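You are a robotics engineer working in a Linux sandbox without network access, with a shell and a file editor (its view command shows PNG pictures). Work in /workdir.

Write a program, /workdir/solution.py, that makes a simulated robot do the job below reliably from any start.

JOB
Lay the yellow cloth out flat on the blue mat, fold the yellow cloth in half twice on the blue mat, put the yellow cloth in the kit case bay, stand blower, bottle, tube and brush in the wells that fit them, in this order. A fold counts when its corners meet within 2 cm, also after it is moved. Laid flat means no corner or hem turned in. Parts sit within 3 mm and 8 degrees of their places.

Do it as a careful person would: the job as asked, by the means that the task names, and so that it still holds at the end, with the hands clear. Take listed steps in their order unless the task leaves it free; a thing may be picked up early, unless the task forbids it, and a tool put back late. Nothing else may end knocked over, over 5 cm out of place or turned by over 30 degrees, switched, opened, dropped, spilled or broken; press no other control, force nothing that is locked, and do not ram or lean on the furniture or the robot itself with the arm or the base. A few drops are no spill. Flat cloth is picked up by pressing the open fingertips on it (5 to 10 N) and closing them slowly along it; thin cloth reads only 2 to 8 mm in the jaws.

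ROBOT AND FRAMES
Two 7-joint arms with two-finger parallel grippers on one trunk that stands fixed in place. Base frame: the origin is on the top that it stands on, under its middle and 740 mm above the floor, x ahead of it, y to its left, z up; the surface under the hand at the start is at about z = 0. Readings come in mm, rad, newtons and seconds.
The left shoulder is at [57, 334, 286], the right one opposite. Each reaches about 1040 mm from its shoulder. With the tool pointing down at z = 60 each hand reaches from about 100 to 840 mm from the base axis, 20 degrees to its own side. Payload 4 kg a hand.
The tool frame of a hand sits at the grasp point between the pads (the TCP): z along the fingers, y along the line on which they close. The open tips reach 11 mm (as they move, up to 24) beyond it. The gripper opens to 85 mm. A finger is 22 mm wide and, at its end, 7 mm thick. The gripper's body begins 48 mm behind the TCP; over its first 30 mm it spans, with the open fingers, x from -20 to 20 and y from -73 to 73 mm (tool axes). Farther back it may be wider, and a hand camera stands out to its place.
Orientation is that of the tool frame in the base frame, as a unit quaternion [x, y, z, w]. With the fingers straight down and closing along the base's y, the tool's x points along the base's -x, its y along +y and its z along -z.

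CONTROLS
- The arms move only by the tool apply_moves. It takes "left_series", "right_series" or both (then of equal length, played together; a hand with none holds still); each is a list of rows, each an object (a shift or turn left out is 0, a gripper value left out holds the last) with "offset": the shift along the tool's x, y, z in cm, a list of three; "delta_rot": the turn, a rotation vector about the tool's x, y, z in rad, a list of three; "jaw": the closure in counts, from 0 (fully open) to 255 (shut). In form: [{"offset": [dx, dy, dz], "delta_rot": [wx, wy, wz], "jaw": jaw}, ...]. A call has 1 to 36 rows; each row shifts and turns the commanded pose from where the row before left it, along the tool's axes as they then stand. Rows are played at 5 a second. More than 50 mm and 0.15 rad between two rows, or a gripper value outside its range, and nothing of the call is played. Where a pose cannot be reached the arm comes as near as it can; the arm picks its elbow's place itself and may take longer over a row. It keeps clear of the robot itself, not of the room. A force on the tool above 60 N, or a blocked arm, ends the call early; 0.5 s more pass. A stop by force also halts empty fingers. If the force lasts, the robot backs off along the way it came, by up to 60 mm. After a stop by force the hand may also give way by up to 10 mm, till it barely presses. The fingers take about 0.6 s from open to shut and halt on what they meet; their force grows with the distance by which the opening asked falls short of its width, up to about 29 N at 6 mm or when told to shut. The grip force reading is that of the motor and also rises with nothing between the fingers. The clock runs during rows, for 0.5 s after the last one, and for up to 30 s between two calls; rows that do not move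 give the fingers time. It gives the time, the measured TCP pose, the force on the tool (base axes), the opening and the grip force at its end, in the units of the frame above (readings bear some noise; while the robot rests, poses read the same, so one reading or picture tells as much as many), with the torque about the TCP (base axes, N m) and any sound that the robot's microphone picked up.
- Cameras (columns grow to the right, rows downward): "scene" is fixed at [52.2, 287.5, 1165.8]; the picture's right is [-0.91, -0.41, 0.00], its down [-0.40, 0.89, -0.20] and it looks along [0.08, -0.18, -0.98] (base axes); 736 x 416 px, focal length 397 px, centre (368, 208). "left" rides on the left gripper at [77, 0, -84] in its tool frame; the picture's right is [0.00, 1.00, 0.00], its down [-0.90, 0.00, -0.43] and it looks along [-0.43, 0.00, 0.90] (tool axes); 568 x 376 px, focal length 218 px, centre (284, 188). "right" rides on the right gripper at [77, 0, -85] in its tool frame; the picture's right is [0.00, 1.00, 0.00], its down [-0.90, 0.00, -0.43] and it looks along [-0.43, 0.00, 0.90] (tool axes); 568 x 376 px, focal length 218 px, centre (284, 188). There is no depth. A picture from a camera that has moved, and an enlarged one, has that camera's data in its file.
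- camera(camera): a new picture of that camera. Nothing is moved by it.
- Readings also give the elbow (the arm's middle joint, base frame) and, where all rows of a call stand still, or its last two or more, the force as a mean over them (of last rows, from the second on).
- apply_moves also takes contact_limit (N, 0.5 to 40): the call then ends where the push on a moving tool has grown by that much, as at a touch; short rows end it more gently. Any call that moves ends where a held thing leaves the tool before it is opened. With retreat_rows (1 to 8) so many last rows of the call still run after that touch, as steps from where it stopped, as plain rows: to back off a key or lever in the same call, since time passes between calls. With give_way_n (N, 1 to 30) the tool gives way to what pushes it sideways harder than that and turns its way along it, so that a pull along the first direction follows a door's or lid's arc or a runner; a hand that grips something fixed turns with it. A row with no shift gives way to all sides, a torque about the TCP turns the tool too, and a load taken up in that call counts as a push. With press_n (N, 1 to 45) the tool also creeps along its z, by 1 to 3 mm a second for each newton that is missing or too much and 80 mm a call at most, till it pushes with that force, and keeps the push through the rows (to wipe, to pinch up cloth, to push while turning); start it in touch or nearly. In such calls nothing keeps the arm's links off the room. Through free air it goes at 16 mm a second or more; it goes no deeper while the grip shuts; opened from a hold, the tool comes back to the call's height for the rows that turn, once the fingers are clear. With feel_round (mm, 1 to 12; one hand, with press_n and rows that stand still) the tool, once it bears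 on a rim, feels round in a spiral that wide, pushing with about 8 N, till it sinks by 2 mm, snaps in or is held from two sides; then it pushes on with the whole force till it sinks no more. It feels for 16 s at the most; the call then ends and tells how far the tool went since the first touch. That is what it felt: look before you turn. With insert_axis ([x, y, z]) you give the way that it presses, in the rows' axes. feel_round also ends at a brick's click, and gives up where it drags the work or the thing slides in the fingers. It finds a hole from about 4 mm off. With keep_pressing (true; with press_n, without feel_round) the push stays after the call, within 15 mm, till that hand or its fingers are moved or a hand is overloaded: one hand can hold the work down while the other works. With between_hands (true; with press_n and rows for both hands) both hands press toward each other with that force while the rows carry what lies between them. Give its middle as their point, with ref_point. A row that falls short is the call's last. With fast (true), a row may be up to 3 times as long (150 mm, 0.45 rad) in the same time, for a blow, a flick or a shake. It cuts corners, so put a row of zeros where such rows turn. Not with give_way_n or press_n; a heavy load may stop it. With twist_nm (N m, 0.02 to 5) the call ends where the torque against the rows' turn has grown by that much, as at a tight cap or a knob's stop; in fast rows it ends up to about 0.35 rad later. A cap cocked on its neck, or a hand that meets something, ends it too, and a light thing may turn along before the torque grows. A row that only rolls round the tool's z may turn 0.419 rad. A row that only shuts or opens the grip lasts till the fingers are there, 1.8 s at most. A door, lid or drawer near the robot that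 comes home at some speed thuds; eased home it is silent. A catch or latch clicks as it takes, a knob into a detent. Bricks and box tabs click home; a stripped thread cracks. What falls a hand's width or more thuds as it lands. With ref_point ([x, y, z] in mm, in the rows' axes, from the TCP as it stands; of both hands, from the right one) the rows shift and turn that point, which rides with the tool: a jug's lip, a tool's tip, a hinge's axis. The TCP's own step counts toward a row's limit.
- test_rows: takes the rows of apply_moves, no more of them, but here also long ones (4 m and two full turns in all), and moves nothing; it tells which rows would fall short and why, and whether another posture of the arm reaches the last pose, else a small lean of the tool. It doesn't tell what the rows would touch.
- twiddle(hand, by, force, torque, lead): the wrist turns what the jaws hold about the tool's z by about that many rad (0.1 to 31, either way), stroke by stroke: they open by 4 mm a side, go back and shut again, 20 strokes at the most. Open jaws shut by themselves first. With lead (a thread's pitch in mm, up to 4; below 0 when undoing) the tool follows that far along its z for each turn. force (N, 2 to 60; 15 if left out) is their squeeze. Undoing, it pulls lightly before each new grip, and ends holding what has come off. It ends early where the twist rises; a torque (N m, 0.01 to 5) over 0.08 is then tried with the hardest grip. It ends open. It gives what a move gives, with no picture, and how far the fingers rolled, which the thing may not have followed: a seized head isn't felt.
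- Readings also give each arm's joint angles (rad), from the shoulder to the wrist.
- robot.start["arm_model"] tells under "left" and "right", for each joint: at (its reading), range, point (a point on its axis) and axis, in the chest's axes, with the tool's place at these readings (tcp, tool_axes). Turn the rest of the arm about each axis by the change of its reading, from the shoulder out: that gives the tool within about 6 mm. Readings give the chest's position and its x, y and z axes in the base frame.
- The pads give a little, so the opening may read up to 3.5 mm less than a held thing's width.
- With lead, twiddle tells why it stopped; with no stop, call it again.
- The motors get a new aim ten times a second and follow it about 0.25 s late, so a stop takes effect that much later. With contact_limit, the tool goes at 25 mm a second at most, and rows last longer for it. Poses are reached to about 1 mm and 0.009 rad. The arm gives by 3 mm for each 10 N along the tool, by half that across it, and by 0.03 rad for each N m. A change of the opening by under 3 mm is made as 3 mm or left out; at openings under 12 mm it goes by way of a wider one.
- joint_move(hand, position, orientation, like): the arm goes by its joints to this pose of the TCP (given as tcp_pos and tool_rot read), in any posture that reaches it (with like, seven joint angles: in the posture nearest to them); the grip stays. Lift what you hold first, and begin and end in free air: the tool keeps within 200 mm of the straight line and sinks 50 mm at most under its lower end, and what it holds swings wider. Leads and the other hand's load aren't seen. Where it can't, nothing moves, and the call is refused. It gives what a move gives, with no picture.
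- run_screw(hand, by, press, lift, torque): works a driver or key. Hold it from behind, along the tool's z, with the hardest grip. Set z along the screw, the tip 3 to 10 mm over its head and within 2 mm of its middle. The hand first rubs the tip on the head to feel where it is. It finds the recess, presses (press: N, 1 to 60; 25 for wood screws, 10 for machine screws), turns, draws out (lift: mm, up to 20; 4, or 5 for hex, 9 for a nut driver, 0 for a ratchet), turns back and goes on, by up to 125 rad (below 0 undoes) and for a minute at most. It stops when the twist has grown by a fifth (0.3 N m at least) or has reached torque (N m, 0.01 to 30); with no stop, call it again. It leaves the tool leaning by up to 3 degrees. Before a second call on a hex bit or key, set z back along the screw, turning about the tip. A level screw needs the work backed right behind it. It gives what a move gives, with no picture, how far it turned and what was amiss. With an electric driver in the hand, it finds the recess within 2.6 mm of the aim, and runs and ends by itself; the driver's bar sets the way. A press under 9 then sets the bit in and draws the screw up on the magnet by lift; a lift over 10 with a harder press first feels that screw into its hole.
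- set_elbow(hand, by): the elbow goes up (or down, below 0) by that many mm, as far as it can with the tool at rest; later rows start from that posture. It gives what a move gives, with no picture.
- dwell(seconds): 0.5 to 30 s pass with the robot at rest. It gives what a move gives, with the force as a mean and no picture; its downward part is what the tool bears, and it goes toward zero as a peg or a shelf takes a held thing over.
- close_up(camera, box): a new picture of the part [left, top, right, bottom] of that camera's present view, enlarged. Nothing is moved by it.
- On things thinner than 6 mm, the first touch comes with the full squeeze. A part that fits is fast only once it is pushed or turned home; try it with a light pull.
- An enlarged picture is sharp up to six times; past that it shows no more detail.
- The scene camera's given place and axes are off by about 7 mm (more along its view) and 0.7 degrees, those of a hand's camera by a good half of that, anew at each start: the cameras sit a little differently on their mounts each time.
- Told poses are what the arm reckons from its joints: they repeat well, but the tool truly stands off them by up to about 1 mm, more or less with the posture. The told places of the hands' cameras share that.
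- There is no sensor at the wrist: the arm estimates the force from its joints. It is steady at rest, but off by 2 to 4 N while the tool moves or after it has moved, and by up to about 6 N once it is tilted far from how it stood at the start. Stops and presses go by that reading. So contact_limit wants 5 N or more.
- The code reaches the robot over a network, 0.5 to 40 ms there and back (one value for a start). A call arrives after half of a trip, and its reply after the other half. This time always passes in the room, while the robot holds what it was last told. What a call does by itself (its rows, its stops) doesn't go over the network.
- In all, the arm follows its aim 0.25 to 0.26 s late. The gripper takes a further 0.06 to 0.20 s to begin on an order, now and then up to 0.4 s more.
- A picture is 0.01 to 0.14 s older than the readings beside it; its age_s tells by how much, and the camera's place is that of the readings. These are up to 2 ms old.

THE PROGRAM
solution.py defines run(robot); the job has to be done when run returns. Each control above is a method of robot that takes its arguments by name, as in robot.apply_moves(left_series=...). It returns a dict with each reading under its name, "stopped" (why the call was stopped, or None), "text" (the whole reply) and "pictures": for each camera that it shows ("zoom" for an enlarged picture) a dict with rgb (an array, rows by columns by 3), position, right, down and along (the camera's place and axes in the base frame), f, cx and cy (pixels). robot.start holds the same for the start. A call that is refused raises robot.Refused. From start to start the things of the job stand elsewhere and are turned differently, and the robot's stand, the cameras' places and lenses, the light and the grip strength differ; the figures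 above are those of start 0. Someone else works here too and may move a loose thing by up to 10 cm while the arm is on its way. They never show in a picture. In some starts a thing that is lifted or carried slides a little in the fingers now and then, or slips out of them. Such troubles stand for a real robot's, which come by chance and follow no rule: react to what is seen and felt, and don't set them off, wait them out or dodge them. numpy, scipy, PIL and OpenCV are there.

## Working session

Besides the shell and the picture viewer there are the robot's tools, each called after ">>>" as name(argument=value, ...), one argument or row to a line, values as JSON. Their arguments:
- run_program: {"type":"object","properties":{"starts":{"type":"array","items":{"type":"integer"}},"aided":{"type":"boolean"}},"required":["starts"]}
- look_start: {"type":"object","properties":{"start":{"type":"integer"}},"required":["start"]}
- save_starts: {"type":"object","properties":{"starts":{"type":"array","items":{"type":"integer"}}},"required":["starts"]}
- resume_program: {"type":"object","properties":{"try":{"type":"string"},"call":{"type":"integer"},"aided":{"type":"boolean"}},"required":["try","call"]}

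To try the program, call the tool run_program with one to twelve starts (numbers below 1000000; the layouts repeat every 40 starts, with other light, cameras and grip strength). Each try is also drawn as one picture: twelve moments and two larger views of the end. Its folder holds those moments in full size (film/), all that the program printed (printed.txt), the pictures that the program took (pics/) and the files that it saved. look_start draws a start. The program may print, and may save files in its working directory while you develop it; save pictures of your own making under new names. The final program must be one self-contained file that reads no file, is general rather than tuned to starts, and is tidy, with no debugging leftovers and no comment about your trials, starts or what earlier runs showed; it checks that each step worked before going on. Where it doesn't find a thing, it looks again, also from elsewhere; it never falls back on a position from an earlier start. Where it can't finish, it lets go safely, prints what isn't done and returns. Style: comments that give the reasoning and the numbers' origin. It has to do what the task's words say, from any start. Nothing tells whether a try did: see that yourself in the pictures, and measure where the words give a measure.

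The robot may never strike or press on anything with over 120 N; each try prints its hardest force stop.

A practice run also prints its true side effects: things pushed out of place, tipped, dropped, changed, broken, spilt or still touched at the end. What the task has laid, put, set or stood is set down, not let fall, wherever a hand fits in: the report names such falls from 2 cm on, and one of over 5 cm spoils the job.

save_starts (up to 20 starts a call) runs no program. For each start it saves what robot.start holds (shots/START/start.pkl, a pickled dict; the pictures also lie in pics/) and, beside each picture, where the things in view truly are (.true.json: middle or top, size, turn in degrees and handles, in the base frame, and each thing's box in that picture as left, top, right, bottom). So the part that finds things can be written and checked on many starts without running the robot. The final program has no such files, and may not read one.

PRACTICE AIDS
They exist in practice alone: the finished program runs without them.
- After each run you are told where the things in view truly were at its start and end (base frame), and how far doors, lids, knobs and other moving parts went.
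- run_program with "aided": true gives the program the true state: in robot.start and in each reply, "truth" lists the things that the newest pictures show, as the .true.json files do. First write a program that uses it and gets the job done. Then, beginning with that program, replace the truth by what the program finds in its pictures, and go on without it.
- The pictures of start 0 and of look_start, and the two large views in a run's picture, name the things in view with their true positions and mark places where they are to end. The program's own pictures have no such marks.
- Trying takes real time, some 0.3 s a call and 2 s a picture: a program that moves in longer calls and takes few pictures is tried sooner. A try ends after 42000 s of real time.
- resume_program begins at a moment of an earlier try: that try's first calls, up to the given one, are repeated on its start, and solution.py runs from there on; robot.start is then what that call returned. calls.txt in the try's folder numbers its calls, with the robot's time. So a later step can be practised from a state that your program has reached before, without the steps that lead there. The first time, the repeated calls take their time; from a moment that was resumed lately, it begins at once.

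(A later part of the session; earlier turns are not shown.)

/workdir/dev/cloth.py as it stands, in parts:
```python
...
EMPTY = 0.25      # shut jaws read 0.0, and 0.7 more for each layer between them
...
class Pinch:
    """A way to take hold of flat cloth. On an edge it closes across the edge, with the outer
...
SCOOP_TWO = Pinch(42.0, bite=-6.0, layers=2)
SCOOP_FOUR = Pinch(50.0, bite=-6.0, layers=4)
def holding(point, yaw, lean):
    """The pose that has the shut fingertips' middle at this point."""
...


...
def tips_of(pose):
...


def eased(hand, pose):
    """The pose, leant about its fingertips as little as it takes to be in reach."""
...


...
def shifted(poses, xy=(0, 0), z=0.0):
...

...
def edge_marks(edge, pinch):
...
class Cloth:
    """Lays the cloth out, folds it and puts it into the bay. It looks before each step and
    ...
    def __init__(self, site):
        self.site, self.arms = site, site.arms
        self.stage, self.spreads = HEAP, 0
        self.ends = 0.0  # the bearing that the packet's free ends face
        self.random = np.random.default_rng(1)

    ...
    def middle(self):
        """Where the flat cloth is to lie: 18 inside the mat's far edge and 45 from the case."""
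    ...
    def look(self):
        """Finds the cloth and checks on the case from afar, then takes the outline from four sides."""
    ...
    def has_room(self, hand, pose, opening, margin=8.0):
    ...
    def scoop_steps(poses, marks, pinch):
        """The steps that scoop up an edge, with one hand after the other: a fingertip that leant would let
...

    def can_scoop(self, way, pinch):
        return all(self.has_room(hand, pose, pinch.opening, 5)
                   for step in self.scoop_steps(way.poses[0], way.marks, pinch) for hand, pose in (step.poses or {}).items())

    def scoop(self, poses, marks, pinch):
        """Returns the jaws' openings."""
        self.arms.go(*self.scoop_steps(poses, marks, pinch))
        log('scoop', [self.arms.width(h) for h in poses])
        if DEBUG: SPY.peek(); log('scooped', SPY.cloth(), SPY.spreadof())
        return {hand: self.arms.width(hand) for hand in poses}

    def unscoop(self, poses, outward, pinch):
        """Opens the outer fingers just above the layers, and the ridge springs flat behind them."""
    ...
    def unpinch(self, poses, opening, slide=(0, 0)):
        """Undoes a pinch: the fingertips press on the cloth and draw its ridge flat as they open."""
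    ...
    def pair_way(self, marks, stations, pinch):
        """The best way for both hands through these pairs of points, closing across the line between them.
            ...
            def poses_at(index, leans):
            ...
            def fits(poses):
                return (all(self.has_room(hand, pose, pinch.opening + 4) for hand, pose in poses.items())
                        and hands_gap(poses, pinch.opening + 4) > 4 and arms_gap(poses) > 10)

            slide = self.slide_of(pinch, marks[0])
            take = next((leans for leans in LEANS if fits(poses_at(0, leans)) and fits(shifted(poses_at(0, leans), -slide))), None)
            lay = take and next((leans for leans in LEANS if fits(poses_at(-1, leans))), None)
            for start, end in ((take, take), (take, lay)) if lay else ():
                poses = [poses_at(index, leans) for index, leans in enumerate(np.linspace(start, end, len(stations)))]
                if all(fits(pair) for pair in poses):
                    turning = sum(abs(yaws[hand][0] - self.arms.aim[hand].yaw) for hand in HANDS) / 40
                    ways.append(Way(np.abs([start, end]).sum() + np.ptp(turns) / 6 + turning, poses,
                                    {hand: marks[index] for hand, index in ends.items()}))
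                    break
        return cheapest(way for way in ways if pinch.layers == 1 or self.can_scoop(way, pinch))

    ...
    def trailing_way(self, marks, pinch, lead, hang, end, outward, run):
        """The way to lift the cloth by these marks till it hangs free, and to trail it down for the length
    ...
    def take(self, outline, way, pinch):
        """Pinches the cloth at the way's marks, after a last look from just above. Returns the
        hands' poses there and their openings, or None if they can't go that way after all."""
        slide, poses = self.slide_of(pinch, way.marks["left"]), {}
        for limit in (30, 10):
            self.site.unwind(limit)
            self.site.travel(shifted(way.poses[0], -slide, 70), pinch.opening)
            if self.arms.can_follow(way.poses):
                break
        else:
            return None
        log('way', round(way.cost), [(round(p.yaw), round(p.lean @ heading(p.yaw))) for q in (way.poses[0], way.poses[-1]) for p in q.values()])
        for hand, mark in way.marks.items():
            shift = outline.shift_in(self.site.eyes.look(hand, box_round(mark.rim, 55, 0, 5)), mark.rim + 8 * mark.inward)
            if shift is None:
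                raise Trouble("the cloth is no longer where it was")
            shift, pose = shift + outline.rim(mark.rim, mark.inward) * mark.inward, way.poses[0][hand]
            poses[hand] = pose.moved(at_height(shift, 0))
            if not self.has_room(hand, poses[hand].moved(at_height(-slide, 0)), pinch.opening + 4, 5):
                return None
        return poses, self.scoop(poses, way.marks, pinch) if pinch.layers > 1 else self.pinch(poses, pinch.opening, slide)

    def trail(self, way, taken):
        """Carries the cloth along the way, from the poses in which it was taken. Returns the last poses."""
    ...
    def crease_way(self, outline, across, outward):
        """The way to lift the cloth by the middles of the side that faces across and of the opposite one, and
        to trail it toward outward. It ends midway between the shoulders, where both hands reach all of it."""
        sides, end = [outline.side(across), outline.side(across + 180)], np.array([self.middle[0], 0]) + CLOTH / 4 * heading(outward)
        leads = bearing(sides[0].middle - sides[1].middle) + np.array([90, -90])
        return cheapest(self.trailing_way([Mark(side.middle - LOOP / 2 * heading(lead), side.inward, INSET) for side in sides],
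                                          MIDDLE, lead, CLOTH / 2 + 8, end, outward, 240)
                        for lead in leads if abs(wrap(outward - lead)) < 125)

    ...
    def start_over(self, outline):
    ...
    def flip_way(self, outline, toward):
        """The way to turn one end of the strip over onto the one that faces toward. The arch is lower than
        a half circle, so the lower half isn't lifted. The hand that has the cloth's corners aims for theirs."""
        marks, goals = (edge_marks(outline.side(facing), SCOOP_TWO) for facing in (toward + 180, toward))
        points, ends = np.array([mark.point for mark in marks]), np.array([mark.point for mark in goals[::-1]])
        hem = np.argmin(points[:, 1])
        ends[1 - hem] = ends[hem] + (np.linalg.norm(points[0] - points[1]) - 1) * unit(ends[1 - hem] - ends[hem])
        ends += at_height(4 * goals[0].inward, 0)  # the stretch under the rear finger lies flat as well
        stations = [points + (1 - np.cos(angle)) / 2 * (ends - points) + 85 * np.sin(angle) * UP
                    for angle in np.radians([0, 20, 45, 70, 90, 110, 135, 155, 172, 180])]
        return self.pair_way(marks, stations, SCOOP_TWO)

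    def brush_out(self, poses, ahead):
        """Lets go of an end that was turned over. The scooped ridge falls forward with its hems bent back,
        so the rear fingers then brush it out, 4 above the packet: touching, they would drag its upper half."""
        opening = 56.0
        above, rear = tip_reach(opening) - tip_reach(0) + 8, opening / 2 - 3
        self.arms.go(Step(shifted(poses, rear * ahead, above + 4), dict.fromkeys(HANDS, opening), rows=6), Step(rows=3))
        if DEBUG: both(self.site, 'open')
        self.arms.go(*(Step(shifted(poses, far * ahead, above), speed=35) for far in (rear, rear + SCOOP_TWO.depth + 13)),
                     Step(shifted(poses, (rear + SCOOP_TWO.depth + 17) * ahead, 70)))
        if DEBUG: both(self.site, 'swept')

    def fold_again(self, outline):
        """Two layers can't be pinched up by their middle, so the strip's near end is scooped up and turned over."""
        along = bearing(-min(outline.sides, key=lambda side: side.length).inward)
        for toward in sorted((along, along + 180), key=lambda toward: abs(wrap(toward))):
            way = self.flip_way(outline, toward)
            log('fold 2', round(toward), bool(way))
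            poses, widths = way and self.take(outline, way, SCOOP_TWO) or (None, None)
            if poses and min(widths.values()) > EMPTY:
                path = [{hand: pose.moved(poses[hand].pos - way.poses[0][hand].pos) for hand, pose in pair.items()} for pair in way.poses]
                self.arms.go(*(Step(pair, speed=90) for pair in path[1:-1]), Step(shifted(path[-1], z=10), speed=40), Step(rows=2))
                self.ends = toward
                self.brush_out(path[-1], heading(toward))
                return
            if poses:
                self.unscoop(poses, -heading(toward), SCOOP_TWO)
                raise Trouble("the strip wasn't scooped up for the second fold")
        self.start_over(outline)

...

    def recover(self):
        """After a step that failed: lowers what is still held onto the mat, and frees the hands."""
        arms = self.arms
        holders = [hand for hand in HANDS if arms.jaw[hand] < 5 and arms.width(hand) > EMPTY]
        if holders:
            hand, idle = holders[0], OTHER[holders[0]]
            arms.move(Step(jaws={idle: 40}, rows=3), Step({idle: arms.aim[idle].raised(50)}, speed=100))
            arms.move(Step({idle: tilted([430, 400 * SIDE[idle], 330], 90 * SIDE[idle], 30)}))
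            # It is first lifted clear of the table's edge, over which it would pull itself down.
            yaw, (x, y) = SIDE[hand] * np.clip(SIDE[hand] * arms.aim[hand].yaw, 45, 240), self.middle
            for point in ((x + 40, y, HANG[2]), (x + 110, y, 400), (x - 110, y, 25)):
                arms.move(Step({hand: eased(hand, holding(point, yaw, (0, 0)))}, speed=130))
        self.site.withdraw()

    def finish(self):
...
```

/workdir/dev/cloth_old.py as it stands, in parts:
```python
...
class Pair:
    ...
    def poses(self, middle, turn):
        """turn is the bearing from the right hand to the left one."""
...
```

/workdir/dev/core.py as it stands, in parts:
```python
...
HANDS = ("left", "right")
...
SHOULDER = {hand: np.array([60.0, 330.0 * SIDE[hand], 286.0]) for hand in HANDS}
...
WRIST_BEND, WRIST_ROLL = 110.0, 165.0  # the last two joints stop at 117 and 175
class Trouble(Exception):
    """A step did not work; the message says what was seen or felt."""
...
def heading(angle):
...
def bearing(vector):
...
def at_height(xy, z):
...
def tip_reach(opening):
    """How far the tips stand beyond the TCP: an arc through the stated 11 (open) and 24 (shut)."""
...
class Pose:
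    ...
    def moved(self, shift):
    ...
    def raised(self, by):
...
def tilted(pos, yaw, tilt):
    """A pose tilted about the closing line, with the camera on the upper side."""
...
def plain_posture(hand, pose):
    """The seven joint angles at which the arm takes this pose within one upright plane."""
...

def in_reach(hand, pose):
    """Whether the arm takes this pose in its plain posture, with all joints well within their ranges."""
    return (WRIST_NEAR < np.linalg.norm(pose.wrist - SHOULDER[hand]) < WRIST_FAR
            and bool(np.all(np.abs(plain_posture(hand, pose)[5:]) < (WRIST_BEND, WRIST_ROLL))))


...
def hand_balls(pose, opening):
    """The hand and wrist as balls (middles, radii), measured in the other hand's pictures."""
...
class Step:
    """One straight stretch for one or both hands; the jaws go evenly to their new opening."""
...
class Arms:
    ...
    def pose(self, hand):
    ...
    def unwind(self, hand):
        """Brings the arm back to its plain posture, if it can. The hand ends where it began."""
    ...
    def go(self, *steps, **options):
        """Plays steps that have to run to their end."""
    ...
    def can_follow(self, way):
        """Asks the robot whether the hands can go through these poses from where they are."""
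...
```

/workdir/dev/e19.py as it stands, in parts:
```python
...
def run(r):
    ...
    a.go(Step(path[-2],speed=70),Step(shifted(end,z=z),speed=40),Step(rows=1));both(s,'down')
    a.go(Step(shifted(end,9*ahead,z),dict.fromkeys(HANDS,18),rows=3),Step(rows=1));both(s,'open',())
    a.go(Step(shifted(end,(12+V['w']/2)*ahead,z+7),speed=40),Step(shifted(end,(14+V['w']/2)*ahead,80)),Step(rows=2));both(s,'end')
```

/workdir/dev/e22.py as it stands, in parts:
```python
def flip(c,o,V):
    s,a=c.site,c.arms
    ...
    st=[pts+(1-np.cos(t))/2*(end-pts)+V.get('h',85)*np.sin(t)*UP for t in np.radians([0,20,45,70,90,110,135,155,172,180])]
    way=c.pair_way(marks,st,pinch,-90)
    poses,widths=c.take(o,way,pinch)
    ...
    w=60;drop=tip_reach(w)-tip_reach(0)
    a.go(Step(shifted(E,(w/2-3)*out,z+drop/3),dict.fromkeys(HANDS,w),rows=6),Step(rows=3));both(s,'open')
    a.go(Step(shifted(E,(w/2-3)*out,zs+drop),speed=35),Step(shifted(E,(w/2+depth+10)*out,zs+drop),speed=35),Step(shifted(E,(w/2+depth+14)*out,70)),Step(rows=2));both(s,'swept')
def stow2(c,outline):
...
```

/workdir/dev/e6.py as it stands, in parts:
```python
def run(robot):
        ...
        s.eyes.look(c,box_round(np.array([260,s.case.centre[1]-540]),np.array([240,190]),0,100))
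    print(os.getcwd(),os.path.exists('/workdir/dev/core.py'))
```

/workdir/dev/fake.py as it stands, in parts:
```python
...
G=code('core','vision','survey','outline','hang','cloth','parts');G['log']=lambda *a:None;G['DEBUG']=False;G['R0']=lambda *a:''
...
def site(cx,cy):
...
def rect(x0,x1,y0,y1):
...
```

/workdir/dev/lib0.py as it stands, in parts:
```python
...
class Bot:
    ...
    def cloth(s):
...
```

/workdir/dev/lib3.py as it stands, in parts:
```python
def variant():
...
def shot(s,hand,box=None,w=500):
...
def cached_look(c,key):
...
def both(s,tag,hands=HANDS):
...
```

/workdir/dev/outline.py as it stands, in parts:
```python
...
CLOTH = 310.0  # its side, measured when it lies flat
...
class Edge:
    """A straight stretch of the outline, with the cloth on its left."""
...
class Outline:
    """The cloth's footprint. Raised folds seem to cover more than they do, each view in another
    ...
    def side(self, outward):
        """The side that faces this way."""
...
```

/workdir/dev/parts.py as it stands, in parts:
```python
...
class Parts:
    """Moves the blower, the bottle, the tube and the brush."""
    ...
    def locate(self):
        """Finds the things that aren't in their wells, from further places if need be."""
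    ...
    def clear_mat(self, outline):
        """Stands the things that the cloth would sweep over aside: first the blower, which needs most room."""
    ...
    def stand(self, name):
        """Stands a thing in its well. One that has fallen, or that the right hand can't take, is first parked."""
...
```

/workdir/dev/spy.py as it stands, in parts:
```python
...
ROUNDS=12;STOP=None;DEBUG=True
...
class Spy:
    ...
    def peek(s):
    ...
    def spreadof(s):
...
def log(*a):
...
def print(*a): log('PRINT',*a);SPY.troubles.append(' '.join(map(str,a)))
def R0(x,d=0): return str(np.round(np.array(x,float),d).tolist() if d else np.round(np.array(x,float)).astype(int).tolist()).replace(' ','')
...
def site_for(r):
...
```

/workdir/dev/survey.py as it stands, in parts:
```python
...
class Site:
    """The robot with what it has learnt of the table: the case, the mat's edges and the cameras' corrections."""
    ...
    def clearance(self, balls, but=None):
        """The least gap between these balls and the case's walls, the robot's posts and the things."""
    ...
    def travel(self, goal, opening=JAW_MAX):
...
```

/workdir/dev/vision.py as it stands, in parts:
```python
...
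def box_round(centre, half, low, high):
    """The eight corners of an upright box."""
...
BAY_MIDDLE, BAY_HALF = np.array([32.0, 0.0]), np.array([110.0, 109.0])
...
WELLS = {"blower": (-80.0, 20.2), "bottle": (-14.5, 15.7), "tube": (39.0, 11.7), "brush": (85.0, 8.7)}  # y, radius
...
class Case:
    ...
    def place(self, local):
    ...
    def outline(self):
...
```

View /workdir/pics/a.png

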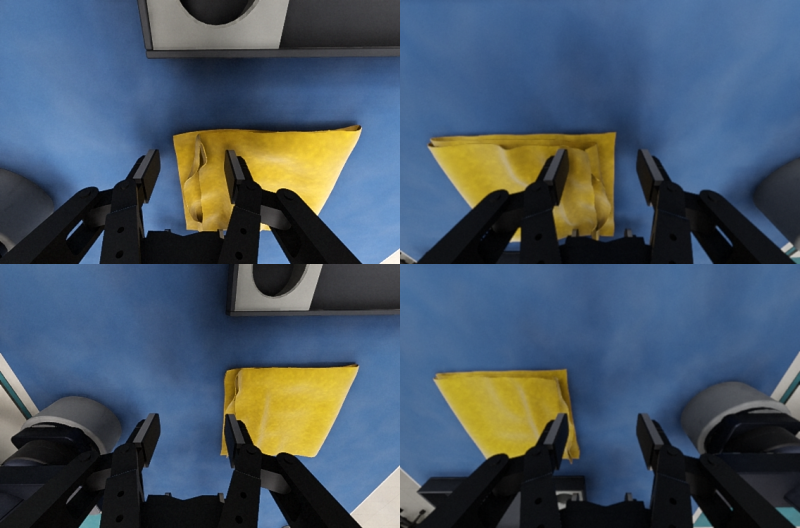

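```bash
cd /workdir; cat dev/fake.py dev/off.py | head -70; sed -n '36,40p' runs/044_start11/calls.txt; head -2 runs/044_start11/calls.txt
```

```text
from off import *
G=code('core','vision','survey','outline','hang','cloth','parts');G['log']=lambda *a:None;G['DEBUG']=False;G['R0']=lambda *a:''
globals().update({k:v for k,v in G.items() if not k.startswith('__')})
import types,time
def site(cx,cy):
    s=Site.__new__(Site);s.case=Case(np.array([cx,cy],float),0);s.far=cx+186;s.right=cy-732;s.things={};s.stood=[]
    s.arms=types.SimpleNamespace(aim={h:Pose([400,200*SIDE[h],380],90*SIDE[h]) for h in HANDS});return s
def show(w): return None if w is None else (round(w.cost),w.ends['left'],[(round(p.yaw),round(float(p.lean@heading(p.yaw)))) for q in(w.poses[0],w.poses[-1]) for p in q.values()])
def rect(x0,x1,y0,y1):
    P=np.array([[x1,y0],[x1,y1],[x0,y1],[x0,y0]],float)
    return {b:Edge(P[i],P[(i+1)%4]) for i,b in enumerate((0,90,180,270))}
if __name__=='__main__':
  for cx,cy in((345,360),(295,360),(345,260),(295,260)):
    c=Cloth(site(cx,cy));m=c.middle;print('==',cx,cy,m)
    R=rect(m[0]-155,m[0]+155,m[1]-155,m[1]+155)
    for b,out in((0,0),(180,180),(90,0),(90,180),(270,0),(270,180)):
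        t=time.time();end=m+155*heading(out);run=min(end[0]-29-NEAR,370) if out==0 else 335
        print('spread',b,out,show(c.trailing_way(R[b],281,end,out,run)),round(time.time()-t,1))
    def fold(R,o,layers):
        start,end=pinch_points(R[o],29),pinch_points(R[(o+180)%360],29,4+3*layers)[::-1]
        t=time.time();print('fold',o,show(c.pair_way([start+s*(end-start)+90*np.sin(np.pi*s)*UP for s in np.linspace(0,1,11)])),round(time.time()-t,1))
    fold(R,180,1)
    R=rect(m[0],m[0]+155,m[1]-155,m[1]+155);fold(R,90,2);fold(R,270,2)
    for y in(m[1]-150,m[1]):
        R=rect(m[0],m[0]+150,y,y+155);print('stow',show(c.trailing_way(R[0],133,c.site.case.place(BAY_MIDDLE+[75,0]),0,135)))
import json,cv2,numpy as np,glob
def load(f):
    f=f[:-4] if f.endswith('.png') else f
    p={k:(np.array(v,float) if isinstance(v,list) else v) for k,v in json.load(open(f+'.json')).items()}
    p['rgb']=cv2.imread(f+'.png')[...,::-1].copy();return p
def truth(s): return {t['name']:t for t in json.load(open(f'/workdir/shots/{s}/pics/000_scene.true.json'))['things']}
def proj(p,P):
    d=np.asarray(P,float)-p['position'];z=d@p['along']
    return np.stack([p['cx']+p['f']*(d@p['right'])/z,p['cy']+p['f']*(d@p['down'])/z],-1)
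def samp(p,P):
    m=proj(p,P).astype(np.float32)-.5
    return cv2.remap(p['rgb'],m[...,0],m[...,1],cv2.INTER_CUBIC)
def save(name,im): cv2.imwrite('/workdir/pics/'+name+'.png',np.ascontiguousarray(im[...,::-1]))
def tile(ims,cols):
    h=max(i.shape[0] for i in ims);w=max(i.shape[1] for i in ims)
    ims=[np.pad(i,((0,h-i.shape[0]),(0,w-i.shape[1]),(0,0))) for i in ims]
    while len(ims)%cols: ims.append(np.zeros_like(ims[0]))
    return np.vstack([np.hstack(ims[i:i+cols]) for i in range(0,len(ims),cols)])
def code(*names):
    g={'__name__':'__main__'}
    exec('\n'.join(open(f'/workdir/dev/{n}.py').read() for n in names),g);return g
def draw_outline(G,o,half=190,scale=1.5,k=0,centre=None):
    c=o.middle if centre is None else centre
    pts=G['grid'](c-half,c+half,1/scale)[::-1,::-1]
    im=np.ascontiguousarray(samp(dict(position=o.views[k].position,right=o.views[k].axes[:,0],down=o.views[k].axes[:,1],along=o.views[k].axes[:,2],f=o.views[k].f,cx=o.views[k].centre[0],cy=o.views[k].centre[1],rgb=o.views[k].picture['rgb']),G['at_height'](pts,1)))
    px=lambda p:tuple(int(round(v)) for v in((pts[0,0]-p)*scale)[::-1])
    for p in o.line[::2]: cv2.circle(im,px(p),0,(255,255,255),1)
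    for q in o.corners:
        good=abs(q.angle-90)<15
        for e in(q.before,q.after): cv2.line(im,px(e.start),px(e.end),(255,0,0) if good else (0,255,0),1)
        cv2.putText(im,f'{q.angle:.0f} {q.before.length:.0f}/{q.after.length:.0f}',px(q.tip),0,.4,(255,255,255),1)
    return im,px
36 36.3 s close_up
37 36.5 s test_rows
38 38.8 s apply_moves
39 38.8 s camera
40 38.9 s camera
1 4.3 s joint_move
2 4.3 s test_rows
```

```bash
cd /workdir/dev; cat > t18.py <<'EOF'
from fake import *
import sys
def O(x0,x1,y0,y1):
    R=rect(x0,x1,y0,y1);o=Outline.__new__(Outline);o.__dict__['sides']=[R[b] for b in(0,90,180,270)];return o
def show(w): return None if w is None else (round(w.cost),[(round(p.yaw),round(float(p.lean@heading(p.yaw)))) for q in(w.poses[0],w.poses[-1]) for p in q.values()])
def why(c,w,pinch):
    if w is None: return 'nopair'
    return sorted({(h,i,'reach' if not in_reach(h,p) else 'room%d'%c.site.clearance(hand_balls(p,pinch.opening)),round(np.linalg.norm(p.wrist-SHOULDER[h]))) for i,st in enumerate(c.scoop_steps(w.poses[0],w.marks,pinch)) for h,p in (st.poses or {}).items() if not c.has_room(h,p,pinch.opening,5)})[:2]
for cx,cy in((345,360),(295,360),(345,260),(295,260)):
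    c=Cloth(site(cx,cy));m=c.middle;print('==',cx,cy,m);t=time.time()
    F=O(m[0]-155,m[0]+155,m[1]-155,m[1]+155);print('fold1',[show(c.crease_way(F,a,90)) for a in(0,90)])
    S=O(m[0]-155,m[0]+155,-66,86);real=c.can_scoop
    def stow(P,ends,turn):
        case,edge,depth=c.site.case,P.side(ends),SCOOP_FOUR.depth
        return c.trailing_way(edge_marks(edge,SCOOP_FOUR),SCOOP_FOUR,bearing(-edge.inward),CLOTH/2-depth+12,case.place(BAY_MIDDLE+(CLOTH/4-depth)*heading(turn)),turn,135)
    for name,f,pinch in [('flip%d'%t,lambda t=t:c.flip_way(S,t),SCOOP_TWO) for t in(0,180)]+[('stow%d>%d'%(e,t),lambda e=e,t=t:stow(O(m[0]-155*(e==180),m[0]+155*(e==0),-66,86),e,t),SCOOP_FOUR) for e,t in((0,0),(180,180),(180,90),(180,-90))]:
        c.can_scoop=real;w=f();c.can_scoop=lambda *a:True
        print(name,show(w) or why(c,f(),pinch))
    print(round(time.time()-t),'s')
EOF
python3 t18.py 2>&1 | cut -c1-170
```

```text
== 345 360 [358.  45.]
fold1 [(4, [(0, 0), (-180, 0), (0, 0), (-180, 0)]), (15, [(90, 0), (-90, 0), (0, 0), (-180, 0)])]
flip0 [('left', 7, 'reach', 301), ('left', 8, 'reach', 300)]
flip180 (29, [(270, -5), (-270, -5), (270, -5), (-270, -5)])
stow0>0 (29, [(270, -5), (-270, -5), (270, -5), (-270, -5)])
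stow180>180 nopair
stow180>90 nopair
stow180>-90 nopair
2 s
== 295 360 [308.  45.]
fold1 [(4, [(180, 0), (-180, 0), (180, 0), (-180, 0)]), (15, [(90, 0), (-90, 0), (0, 0), (-180, 0)])]
flip0 [('left', 1, 'reach', 285), ('left', 2, 'reach', 282)]
flip180 (29, [(270, -5), (-270, -5), (270, -5), (-270, -5)])
stow0>0 (29, [(270, -5), (-270, -5), (270, -5), (-270, -5)])
stow180>180 nopair
stow180>90 nopair
stow180>-90 nopair
1 s
== 345 260 [358. -55.]
fold1 [(4, [(0, 0), (-180, 0), (0, 0), (-180, 0)]), (15, [(90, 0), (-90, 0), (0, 0), (-180, 0)])]
flip0 [('left', 7, 'reach', 301), ('left', 8, 'reach', 300)]
flip180 (29, [(270, -5), (-270, -5), (270, -5), (-270, -5)])
stow0>0 (29, [(270, -5), (-270, -5), (270, -5), (-270, -5)])
stow180>180 [('left', 5, 'reach', 301), ('left', 6, 'reach', 300)]
stow180>90 nopair
stow180>-90 nopair
2 s
== 295 260 [308. -55.]
fold1 [(4, [(180, 0), (-180, 0), (180, 0), (-180, 0)]), (15, [(90, 0), (-90, 0), (0, 0), (-180, 0)])]
flip0 [('left', 1, 'reach', 285), ('left', 2, 'reach', 282)]
flip180 (29, [(270, -5), (-270, -5), (270, -5), (-270, -5)])
stow0>0 nopair
stow180>180 [('left', 1, 'reach', 284), ('left', 2, 'reach', 281)]
stow180>90 nopair
stow180>-90 nopair
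2 s
```

```bash
cd /workdir; cat > dev/e25.py <<'EOF'
WRIST_ROLL=195.0
@guarded
def run(r):
    global SITE
    SITE=s=Site(r);c=Cloth(s);a=s.arms
    def O(x0,x1,y0,y1):
        P=np.array([[x1,y0],[x1,y1],[x0,y1],[x0,y0]],float);o=Outline.__new__(Outline);o.__dict__['sides']=[Edge(P[i],P[(i+1)%4]) for i in range(4)];return o
    for cx,y0 in((345,-76),(295,-76),(295,-66),(295,-86)):
        s.case=Case(np.array([cx,260.]),0);s.far=cx+186;s.right=260-732;m=c.middle
        way=c.flip_way(O(m[0]-155,m[0]+155,y0,y0+152),0)
        log('==',cx,y0,way and [(round(p.yaw),R0(p.lean)) for p in way.poses[0].values()])
        if not way: continue
        try:
            s.unwind(20);s.travel(shifted(way.poses[0],(-21,0),110),42)
            steps=c.scoop_steps(way.poses[0],way.marks,SCOOP_TWO)
            log('can',a.can_follow([st.poses for st in steps if st.poses][::2]))
            steps=[replace(st,poses=st.poses and shifted(st.poses,z=50),jaws=None) for st in steps]
            for part in(steps[:15],steps[15:32],steps[32:]):
                a.go(*part,Step(rows=1));log([R0(np.degrees(a.readings[h+'_joint angles'])) for h in HANDS],[round(plain_posture(h,a.aim[h])[6]) for h in HANDS])
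        except Trouble as t: log(t)
EOF
./mk core vision survey outline hang cloth parts spy e25
```

```text
(no output)
```

>>> run_program(
  starts=[11],
  aided=true,
)

```text
start 11: the program ran to its end; ended at 47 s after 17 calls; force stops 0; side effects: none; picture: runs/045_start11/film.png
truly, at the start (base frame, mm): yellow cloth middle [256.0, -31.0, 16.0], its own corners [[302.0, -169.0, 1.0], [236.0, -82.0, 2.0], [288.0, 77.0, 1.0], [283.0, -52.0, 34.0]], 25% lying open; blue mat top [235.0, -40.0, 0.0], turned 90.0 degrees; kit case bay top [377.0, 260.0, 4.0], turned 90.0 degrees; air blower middle [179.0, -324.0, 58.0], turned -146.0 degrees; lens fluid bottle middle [153.0, -167.0, 40.0], turned 176.0 degrees; swab tube middle [273.0, -245.0, 40.0], turned -76.0 degrees; lens brush middle [294.0, -288.0, 37.0], turned 58.0 degrees; kit case middle [345.0, 260.0, 14.0], turned 90.0 degrees
truly, at the end (base frame, mm): yellow cloth middle [256.0, -31.0, 16.0], its own corners [[303.0, -171.0, 1.0], [235.0, -83.0, 1.0], [288.0, 77.0, 1.0], [283.0, -53.0, 33.0]], 25% lying open; blue mat top [235.0, -40.0, 0.0], turned 90.0 degrees; kit case bay top [377.0, 260.0, 4.0], turned 90.0 degrees; air blower middle [179.0, -324.0, 58.0], turned -146.0 degrees; lens fluid bottle middle [153.0, -167.0, 40.0], turned 176.0 degrees; swab tube middle [273.0, -245.0, 40.0], turned -76.0 degrees; lens brush middle [294.0, -288.0, 37.0], turned 58.0 degrees; kit case middle [345.0, 260.0, 14.0], turned 90.0 degrees; leaflet middle [-181.0, -40.0, 133.0], turned -90.0 degrees
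ok 47s stages  troubles 0
```

```bash
cd /workdir; d=$(ls -d runs/*_start* | tail -1); tr -d "'" < $d/log.txt | cut -c1-230
```

```text
#0 0s == 345 -76 [(270, [0,5]), (-270, [0,-5])]
#0 0s unwind left 32
#1 2s unwind right 90
#6 16s can True
#7 21s [[89,28,36,132,-28,24,-121], [39,11,-16,132,-5,29,-140]] [-164, -133]
#8 26s [[66,23,21,136,-44,21,-96], [67,25,8,131,5,22,-155]] [-117, -164]
#9 28s [[76,25,29,132,-34,27,-108], [50,23,-3,131,-4,22,-139]] [-136, -136]
#9 28s == 295 -76 [(270, [0,5]), (-270, [0,-5])]
#10 30s unwind left 42
#14 35s can True
#15 39s [[80,23,13,134,-1,21,-157], [54,8,-10,136,-6,27,-149]] [-175, -144]
#16 45s [[57,21,-2,136,-13,19,-136], [84,24,17,135,-3,21,-155]] [-133, -175]
#17 47s [[64,21,3,136,-10,19,-142], [66,21,6,136,-13,19,-139]] [-145, -145]
#17 47s == 295 -66 None
#17 47s == 295 -86 None
```

```bash
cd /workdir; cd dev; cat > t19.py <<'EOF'
from fake import *
exec(open('t18.py').read().split('for cx,cy')[0].split('import sys')[1])
G['WRIST_ROLL']=185.
for cx,cy in((345,260),(295,260),(295,360)):
  c=Cloth(site(cx,cy));m=c.middle;real=c.can_scoop
  for y in(-96,-86,-76,-66,-56):
    S=O(m[0]-155,m[0]+155,y,y+152);c.can_scoop=real;w=c.flip_way(S,0);c.can_scoop=lambda *a:True;w2=c.flip_way(S,0)
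    c.can_scoop=real;case=c.site.case;e=O(m[0],m[0]+155,y,y+152).side(0)
    st=c.trailing_way(edge_marks(e,SCOOP_FOUR),SCOOP_FOUR,0,CLOTH/2-44+12,case.place(BAY_MIDDLE+[CLOTH/4-44,0]),0,135)
    print(cx,cy,y,show(w) or (show(w2),why(c,w2,SCOOP_TWO)),'stow',show(st))
EOF
python3 t19.py | cut -c1-220
```

```text
345 260 -96 (29, [(270, -5), (-270, -5), (270, -5), (-270, -5)]) stow (29, [(270, -5), (-270, -5), (270, -5), (-270, -5)])
345 260 -86 (29, [(270, -5), (-270, -5), (270, -5), (-270, -5)]) stow (29, [(270, -5), (-270, -5), (270, -5), (-270, -5)])
345 260 -76 (29, [(270, -5), (-270, -5), (270, -5), (-270, -5)]) stow (29, [(270, -5), (-270, -5), (270, -5), (-270, -5)])
345 260 -66 (29, [(270, -5), (-270, -5), (270, -5), (-270, -5)]) stow (29, [(270, -5), (-270, -5), (270, -5), (-270, -5)])
345 260 -56 (29, [(270, -5), (-270, -5), (270, -5), (-270, -5)]) stow (29, [(270, -5), (-270, -5), (270, -5), (-270, -5)])
295 260 -96 ((29, [(270, -10), (-270, 0), (270, -10), (-270, 0)]), [('left', 9, 'reach', 307), ('left', 10, 'reach', 307)]) stow None
295 260 -86 ((29, [(270, -5), (-270, -5), (270, -5), (-270, -5)]), [('left', 9, 'reach', 298), ('left', 10, 'reach', 297)]) stow None
295 260 -76 ((29, [(270, -5), (-270, -5), (270, -5), (-270, -5)]), [('left', 9, 'reach', 288), ('left', 10, 'reach', 288)]) stow None
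295 260 -66 ((29, [(270, -5), (-270, -5), (270, -5), (-270, -5)]), [('left', 8, 'reach', 280), ('left', 9, 'reach', 279)]) stow None
295 260 -56 ((29, [(270, 0), (-270, -10), (270, 0), (-270, -10)]), [('left', 7, 'reach', 271), ('left', 8, 'reach', 271)]) stow None
295 360 -96 ((29, [(270, -10), (-270, 0), (270, -10), (-270, 0)]), [('left', 9, 'reach', 307), ('left', 10, 'reach', 307)]) stow (29, [(270, -5), (-270, -5), (270, -5), (-270, -5)])
295 360 -86 ((29, [(270, -5), (-270, -5), (270, -5), (-270, -5)]), [('left', 9, 'reach', 298), ('left', 10, 'reach', 297)]) stow (29, [(270, -5), (-270, -5), (270, -5), (-270, -5)])
295 360 -76 ((29, [(270, -5), (-270, -5), (270, -5), (-270, -5)]), [('left', 9, 'reach', 288), ('left', 10, 'reach', 288)]) stow (29, [(270, -5), (-270, -5), (270, -5), (-270, -5)])
295 360 -66 ((29, [(270, -5), (-270, -5), (270, -5), (-270, -5)]), [('left', 8, 'reach', 280), ('left', 9, 'reach', 279)]) stow (29, [(270, -5), (-270, -5), (270, -5), (-270, -5)])
295 360 -56 ((29, [(270, 0), (-270, -10), (270, 0), (-270, -10)]), [('left', 7, 'reach', 271), ('left', 8, 'reach', 271)]) stow (29, [(270, -5), (-270, -5), (270, -5), (-270, -5)])
```

```bash
cd /workdir; python3 - <<'EOF'
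p='dev/core.py';s=open(p).read()
s=s.replace('''def in_reach(hand, pose):
    """Whether the arm takes this pose in its plain posture, with all joints well within their ranges."""''','''def in_reach(hand, pose, roll=WRIST_ROLL):
    """Whether the arm takes this pose in its plain posture, with all joints well within their ranges."""''').replace("< (WRIST_BEND, WRIST_ROLL))))","< (WRIST_BEND, roll))))")
open(p,'w').write(s)
p='dev/cloth.py';s=open(p).read()
old=s[s.index("    def can_scoop("):s.index("    def scoop(self")]
new='''    def can_scoop(self, way, pinch):
        """For the moment that it takes, the arm may swing its elbow aside to roll the hand 35 degrees further."""
        return all(in_reach(hand, pose, WRIST_ROLL + 35) and self.site.clearance(hand_balls(pose, pinch.opening)) > 5
                   for step in self.scoop_steps(way.poses[0], way.marks, pinch) for hand, pose in (step.poses or {}).items())

'''
s=s.replace(old,new)
s=s.replace('''                poses = [poses_at(index, leans) for index, leans in enumerate(np.linspace(start, end, len(stations)))]
''','''                poses = [{hand: eased(hand, pose) for hand, pose in poses_at(index, leans).items()}
                         for index, leans in enumerate(np.linspace(start, end, len(stations)))]
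''')
s=s.replace('''        for limit in (30, 10):
            self.site.unwind(limit)
            self.site.travel(shifted(way.poses[0], -slide, 70), pinch.opening)
            if self.arms.can_follow(way.poses):
''','''        scooped = [step.poses for step in self.scoop_steps(way.poses[0], way.marks, pinch) if step.poses] if pinch.layers > 1 else []
        for limit in (30, 10):
            self.site.unwind(limit)
            self.site.travel(shifted(way.poses[0], -slide, 70), pinch.opening)
            if self.arms.can_follow(scooped[::2] + way.poses):
''')
open(p,'w').write(s)
EOF
cd dev; sed -i "/WRIST_ROLL/d" t19.py; python3 t19.py | cut -c1-150 | sed 's/(270, /(/g; s/(-270, /(/g'
```

```text
345 260 -96 (29, [(-5), (-5), (-5), (-5)]) stow (29, [(-5), (-5), (-5), (-5)])
345 260 -86 (29, [(-5), (-5), (-5), (-5)]) stow (29, [(-5), (-5), (-5), (-5)])
345 260 -76 (29, [(-5), (-5), (-5), (-5)]) stow (29, [(-5), (-5), (-5), (-5)])
345 260 -66 (29, [(-5), (-5), (-5), (-5)]) stow (29, [(-5), (-5), (-5), (-5)])
345 260 -56 (29, [(-5), (-5), (-5), (-5)]) stow (29, [(-5), (-5), (-5), (-5)])
295 260 -96 ((29, [(-10), (0), (-10), (0)]), [('left', 1, 'reach', 312), ('left', 2, 'reach', 310)]) stow (29, [(-5), (-270
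295 260 -86 (29, [(-5), (-5), (-5), (-5)]) stow (29, [(-5), (-5), (-5), (-5)])
295 260 -76 (29, [(-5), (-5), (-5), (-5)]) stow (29, [(-5), (-5), (-5), (-5)])
295 260 -66 (29, [(-5), (-5), (-5), (-5)]) stow (29, [(-5), (-5), (-5), (-5)])
295 260 -56 ((29, [(0), (-10), (0), (-10)]), [('left', 1, 'reach', 275), ('left', 2, 'reach', 273)]) stow (29, [(-5), (-270
295 360 -96 ((29, [(-10), (0), (-10), (0)]), [('left', 1, 'reach', 312), ('left', 2, 'reach', 310)]) stow (29, [(-5), (-270
295 360 -86 (29, [(-5), (-5), (-5), (-5)]) stow (29, [(-5), (-5), (-5), (-5)])
295 360 -76 (29, [(-5), (-5), (-5), (-5)]) stow (29, [(-5), (-5), (-5), (-5)])
295 360 -66 (29, [(-5), (-5), (-5), (-5)]) stow (29, [(-5), (-5), (-5), (-5)])
295 360 -56 ((29, [(0), (-10), (0), (-10)]), [('left', 1, 'reach', 275), ('left', 2, 'reach', 273)]) stow (29, [(-5), (-270
```

```bash
cd /workdir; sed -i 's/roll the hand 35 degrees further/roll the hand 45 degrees further/; s/WRIST_ROLL + 35/WRIST_ROLL + 45/' dev/cloth.py; cd dev; cat >> t19.py <<'EOF'
    if not w: print([(h,i,round(np.linalg.norm(p.wrist-SHOULDER[h])),round(plain_posture(h,p)[6]),round(c.site.clearance(hand_balls(p,42)))) for i,st in enumerate(c.scoop_steps(w2.poses[0],w2.marks,SCOOP_TWO)) for h,p in (st.poses or {}).items() if not in_reach(h,p,210) or c.site.clearance(hand_balls(p,42))<5][:4])
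EOF
python3 t19.py | grep -v "^[0-9]" | cut -c1-150
```

```text
(no output)
```

```bash
cd /workdir; python3 - <<'EOF'
p='dev/cloth.py';s=open(p).read()
s=s.replace("np.array([self.middle[0], 0]) + CLOTH / 4 * heading(outward)","np.array([self.middle[0], 0]) + (CLOTH / 4 - 10) * heading(outward)")
open(p,'w').write(s)
s=open('dev/e22.py').read()
s=s[:s.index("    a.go(Step(shifted(E,(w/2-3)*out,zs+drop)")]+'''    a.go(Step({'right':E['right'].raised(80).moved([30,0,0])}),Step({'right':tilted([400,-300,200],-200,0)}))
    L=holding(tips_of(E['left']),E['left'].yaw,(0,0))
    def at(d,y,z): return {'left':L.moved(at_height((w/2+d)*out+[0,y],z+drop))}
    def prof(tag):
        a.go(Step(at(-10,-40,40)),Step(rows=2));shot(s,'left',box_round(tips_of(L)[:2]+30*out+[0,-20],45,0,10),w=400);SPY.peek();log(tag,SPY.cloth(),SPY.spreadof())
    for y,z in V['sweeps']:
        a.go(Step(at(-3,y,30)),Step(at(-3,y,z),speed=60),Step(at(depth+10,y,z),speed=35),Step(at(depth+12,y,40)));prof(f'swept {y} {z}')
@guarded
def run(r):
    V=variant();s=site_for(r);c=Cloth(s);o=cached_look(c,'strip11');flip(c,o,V)
'''
s=s.replace("c.pair_way(marks,st,pinch,-90)","c.pair_way(marks,st,pinch)").replace(";both(s,'open')",";both(s,'open',())")
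open('dev/e26.py','w').write(s)
EOF
echo "sweeps=[(0,8),(-40,8),(-80,8),(-115,8),(0,5.5),(-40,5.5)]" > dev/state/queue; ./mk core vision survey outline hang cloth parts spy lib3 e26
```

```text
(no output)
```

>>> resume_program(
  try="020_start11",
  call=294,
  aided=true,
)

```text
start 11: the program ran to its end; ended at 468 s after 41 calls; force stops 0; side effects: none; picture: runs/046_start11/film.png
truly, at the start (base frame, mm): yellow cloth middle [256.0, -31.0, 16.0], its own corners [[302.0, -169.0, 1.0], [236.0, -82.0, 2.0], [288.0, 77.0, 1.0], [283.0, -52.0, 34.0]], 25% lying open; blue mat top [235.0, -40.0, 0.0], turned 90.0 degrees; kit case bay top [377.0, 260.0, 4.0], turned 90.0 degrees; air blower middle [179.0, -324.0, 58.0], turned -146.0 degrees; lens fluid bottle middle [153.0, -167.0, 40.0], turned 176.0 degrees; swab tube middle [273.0, -245.0, 40.0], turned -76.0 degrees; lens brush middle [294.0, -288.0, 37.0], turned 58.0 degrees; kit case middle [345.0, 260.0, 14.0], turned 90.0 degrees
truly, at the end (base frame, mm): yellow cloth middle [279.0, -82.0, 3.0], its own corners [[210.0, -9.0, 14.0], [200.0, -14.0, 2.0], [197.0, -8.0, 1.0], [209.0, -7.0, 14.0]], 26% lying open; blue mat top [235.0, -40.0, 0.0], turned 90.0 degrees; kit case bay top [377.0, 260.0, 4.0], turned 90.0 degrees; air blower middle [176.0, -381.0, 58.0], turned -146.0 degrees; lens fluid bottle middle [399.0, -365.0, 40.0], turned -93.0 degrees; swab tube middle [256.0, -364.0, 40.0], turned -46.0 degrees; lens brush middle [335.0, -378.0, 37.0], turned 58.0 degrees; kit case middle [345.0, 260.0, 14.0], turned 90.0 degrees; leaflet middle [-181.0, -40.0, 133.0], turned -90.0 degrees
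ok 468s stages  troubles 0
```

```bash
cd /workdir; ./sv 200 30
```

```text
#4 413s VARIANT {sweeps: [(0, 8), (-40, 8), (-80, 8), (-115, 8), (0, 5.5), (-40, 5.5)]} 05:51:40
#7 420s way 30 [(270, -5), (-270, -5), (272, -5), (-268, -3)]
#8 420s shift [0,0] 0.99
#9 420s shift [0,3] 0.99
#11 431s scoop [3.2, 10.2]
#12 431s scooped [[482,-9,6],[202,-15,3],[199,-11,1],[483,-7,10]] top 28 open 0.47 MISS1 5
#14 437s landed [[240,-10,9],[202,-13,3],[200,-7,1],[240,-8,12]] top 32 open 0.26 MISS1 7 MISS2 41 [239,-23,11] [3.2, 10.2]
#16 439s open [[224,-9,19],[201,-14,2],[198,-7,1],[220,-8,19]] top 19 open 0.26 MISS1 8 MISS2 32 [212,-24,8] [60.2, 60.2]
#21 446s swept 0 8 [[212,-8,15],[201,-14,2],[198,-7,1],[211,-6,15]] top 17 open 0.26 MISS1 8 MISS2 20
#25 450s swept -40 8 [[212,-8,15],[200,-14,2],[198,-7,1],[211,-6,15]] top 17 open 0.26 MISS1 7 MISS2 20
#29 454s swept -80 8 [[212,-8,15],[200,-14,2],[198,-7,1],[211,-6,15]] top 17 open 0.26 MISS1 7 MISS2 20
#33 459s swept -115 8 [[212,-8,15],[200,-14,2],[198,-7,1],[211,-6,15]] top 17 open 0.26 MISS1 7 MISS2 20
#37 463s swept 0 5.5 [[210,-9,14],[200,-14,2],[197,-8,1],[209,-7,14]] top 15 open 0.26 MISS1 7 MISS2 18
#41 468s swept -40 5.5 [[210,-9,14],[200,-14,2],[197,-8,1],[209,-7,14]] top 15 open 0.26 MISS1 7 MISS2 18
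```

View /workdir/pics/a.png

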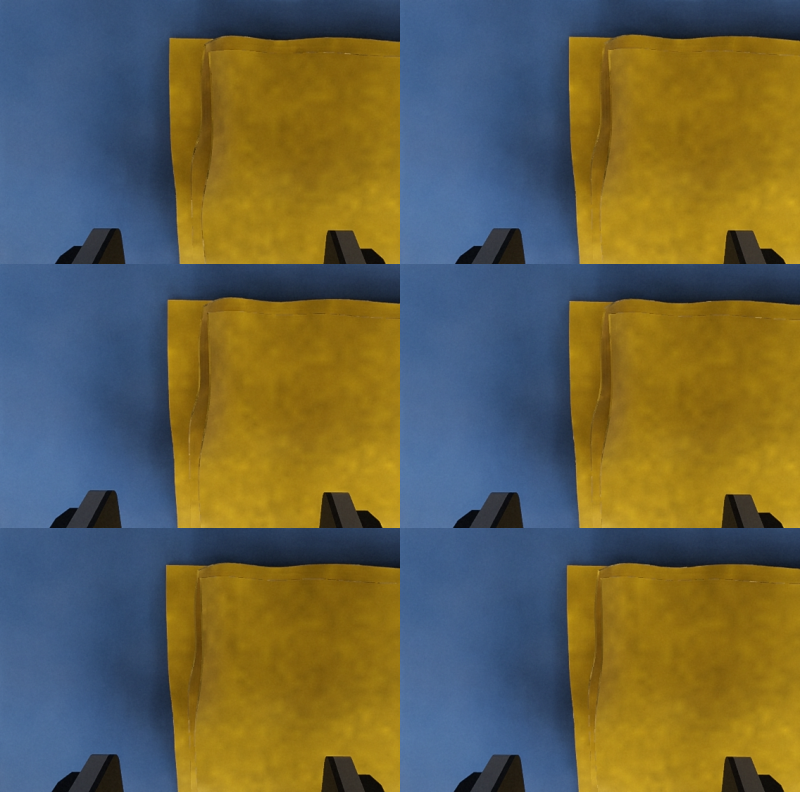

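```bash
cd /workdir; python3 - <<'EOF'
p='dev/cloth.py';s=open(p).read()
s=s.replace("        ends += at_height(4 * goals[0].inward, 0)  # the stretch under the rear finger lies flat as well\n","        ends -= at_height(5 * goals[0].inward, 0)  # the hems keep a bend from the scoop, which leaves them short\n")
s=s.replace("tip_reach(opening) - tip_reach(0) + 8, opening / 2 - 3","tip_reach(opening) - tip_reach(0) + 6.5, opening / 2 - 3").replace("above + 4), dict","above + 5), dict").replace("so the rear fingers then brush it out, 4 above","so the rear fingers then brush it out, 3 above")
s=s.replace('''        self.arms.go(*(Step(shifted(poses, far * ahead, above), speed=35) for far in (rear, rear + SCOOP_TWO.depth + 13)),
                     Step(shifted(poses, (rear + SCOOP_TWO.depth + 17) * ahead, 70)))
''','''        if IRON:
            at = rear + SCOOP_TWO.depth + 2
            self.arms.go(*(Step(shifted(poses, far * ahead, above), speed=35) for far in (rear, at)), Step(shifted(poses, at * ahead, above - 6.5), speed=15),
                         Step(rows=5), Step(shifted(poses, at * ahead, above), speed=30), Step(shifted(poses, at * ahead, 70)))
        else:
            self.arms.go(*(Step(shifted(poses, far * ahead, above), speed=35) for far in (rear, rear + SCOOP_TWO.depth + 13)),
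                         Step(shifted(poses, (rear + SCOOP_TWO.depth + 17) * ahead, 70)))
''')
old=s[s.index('''        along = bearing(-min(outline.sides'''):s.index("    def recover(self):")]
new='''        way = self.flip_way(outline, 0)
        log('fold 2', bool(way))
        poses, widths = way and self.take(outline, way, SCOOP_TWO) or (None, None)
        if poses is None:
            self.start_over(outline)
        elif min(widths.values()) > EMPTY:
            path = [{hand: pose.moved(poses[hand].pos - way.poses[0][hand].pos) for hand, pose in pair.items()} for pair in way.poses]
            self.arms.go(*(Step(pair, speed=90) for pair in path[1:-1]), Step(shifted(path[-1], z=10), speed=40), Step(rows=2))
            self.brush_out(path[-1], -outline.side(0).inward)
        else:
            self.unscoop(poses, -way.marks["left"].inward, SCOOP_TWO)
            raise Trouble("the strip wasn't scooped up for the second fold")

    def stow(self, outline):
        """Carries the packet by its free ends, which keeps its corners together, and trails it into the bay."""
        turn = 180 if STOW == 'crease' else 0
        pinch = Pinch(38.0, bite=-6.0, layers=4) if turn else SCOOP_FOUR
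        case, edge = self.site.case, outline.side(turn)
        way = self.trailing_way(edge_marks(edge, pinch), pinch, bearing(-edge.inward), CLOTH / 2 - pinch.depth + 12,
                                case.place(BAY_MIDDLE + (CLOTH / 4 - pinch.depth) * heading(turn)), case.turn + turn, 135)
        if way is None and turn:
            globals()['STOW'] = 'press'
            return self.stow(outline)
        log('stow', STOW, bool(way))
        poses, widths = way and self.take(outline, way, pinch) or (None, None)
        if poses is None:
            self.start_over(outline)
        elif min(widths.values()) > EMPTY:
            poses = self.trail(way, poses)
            if STOW == 'press':
                self.unpinch(shifted(poses, z=2), pinch.opening, -(pinch.opening / 2 + 1.5) * heading(case.turn))
            else:
                self.unscoop(poses, heading(case.turn + turn), pinch)
            if DEBUG: both(self.site, 'stowed')
        else:
            self.unscoop(poses, -edge.inward, pinch)
            raise Trouble("the folded cloth wasn't scooped up")

'''
s=s.replace(old,new)
s=s.replace("        self.ends = 0.0  # the bearing that the packet's free ends face\n","")
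open(p,'w').write(s)
EOF
cat > dev/full.py <<'EOF'
IRON=0;STOW='open'
@guarded
def run(r):
    globals().update(variant())
    s=site_for(r);c=Cloth(s);p=Parts(s)
    p.clear_mat(c.look())
    try: c.finish()
    except Trouble as t: print('CLOTH FAILED',t)
    p.locate()
    for n in WELLS: p.stand(n)
EOF
cd dev; cat > t20.py <<'EOF'
from fake import *
exec(open('t18.py').read().split('for cx,cy')[0].split('import sys')[1])
for cx,cy in((345,260),(345,360),(295,260),(295,360)):
    c=Cloth(site(cx,cy));m=c.middle;case=c.site.case;e=O(m[0],m[0]+155,-76,76).side(180);P=Pinch(38.0, bite=-6.0, layers=4)
    print(cx,cy,show(c.trailing_way(edge_marks(e,P),P,180,CLOTH/2-32+12,case.place(BAY_MIDDLE-[CLOTH/4-32,0]),180,135)))
EOF
python3 t20.py; cd ..; python3 - <<'EOF'
L=[f"IRON={i%2},STOW='{('open','press','crease')[i//2%3]}',ROUNDS=12" for i in range(12)]
open('dev/state/queue','w').write('\n'.join(L)+'\n')
EOF
./mk core vision survey outline hang cloth parts spy lib3 full; nproc
```

```text
345 260 (29, [(270, -5), (-270, -5), (270, -5), (-270, -5)])
345 360 (29, [(270, -5), (-270, -5), (270, -5), (-270, -5)])
295 260 (29, [(270, -5), (-270, -5), (270, -6), (-270, -5)])
295 360 (29, [(270, -5), (-270, -5), (270, -5), (-270, -5)])
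2
```

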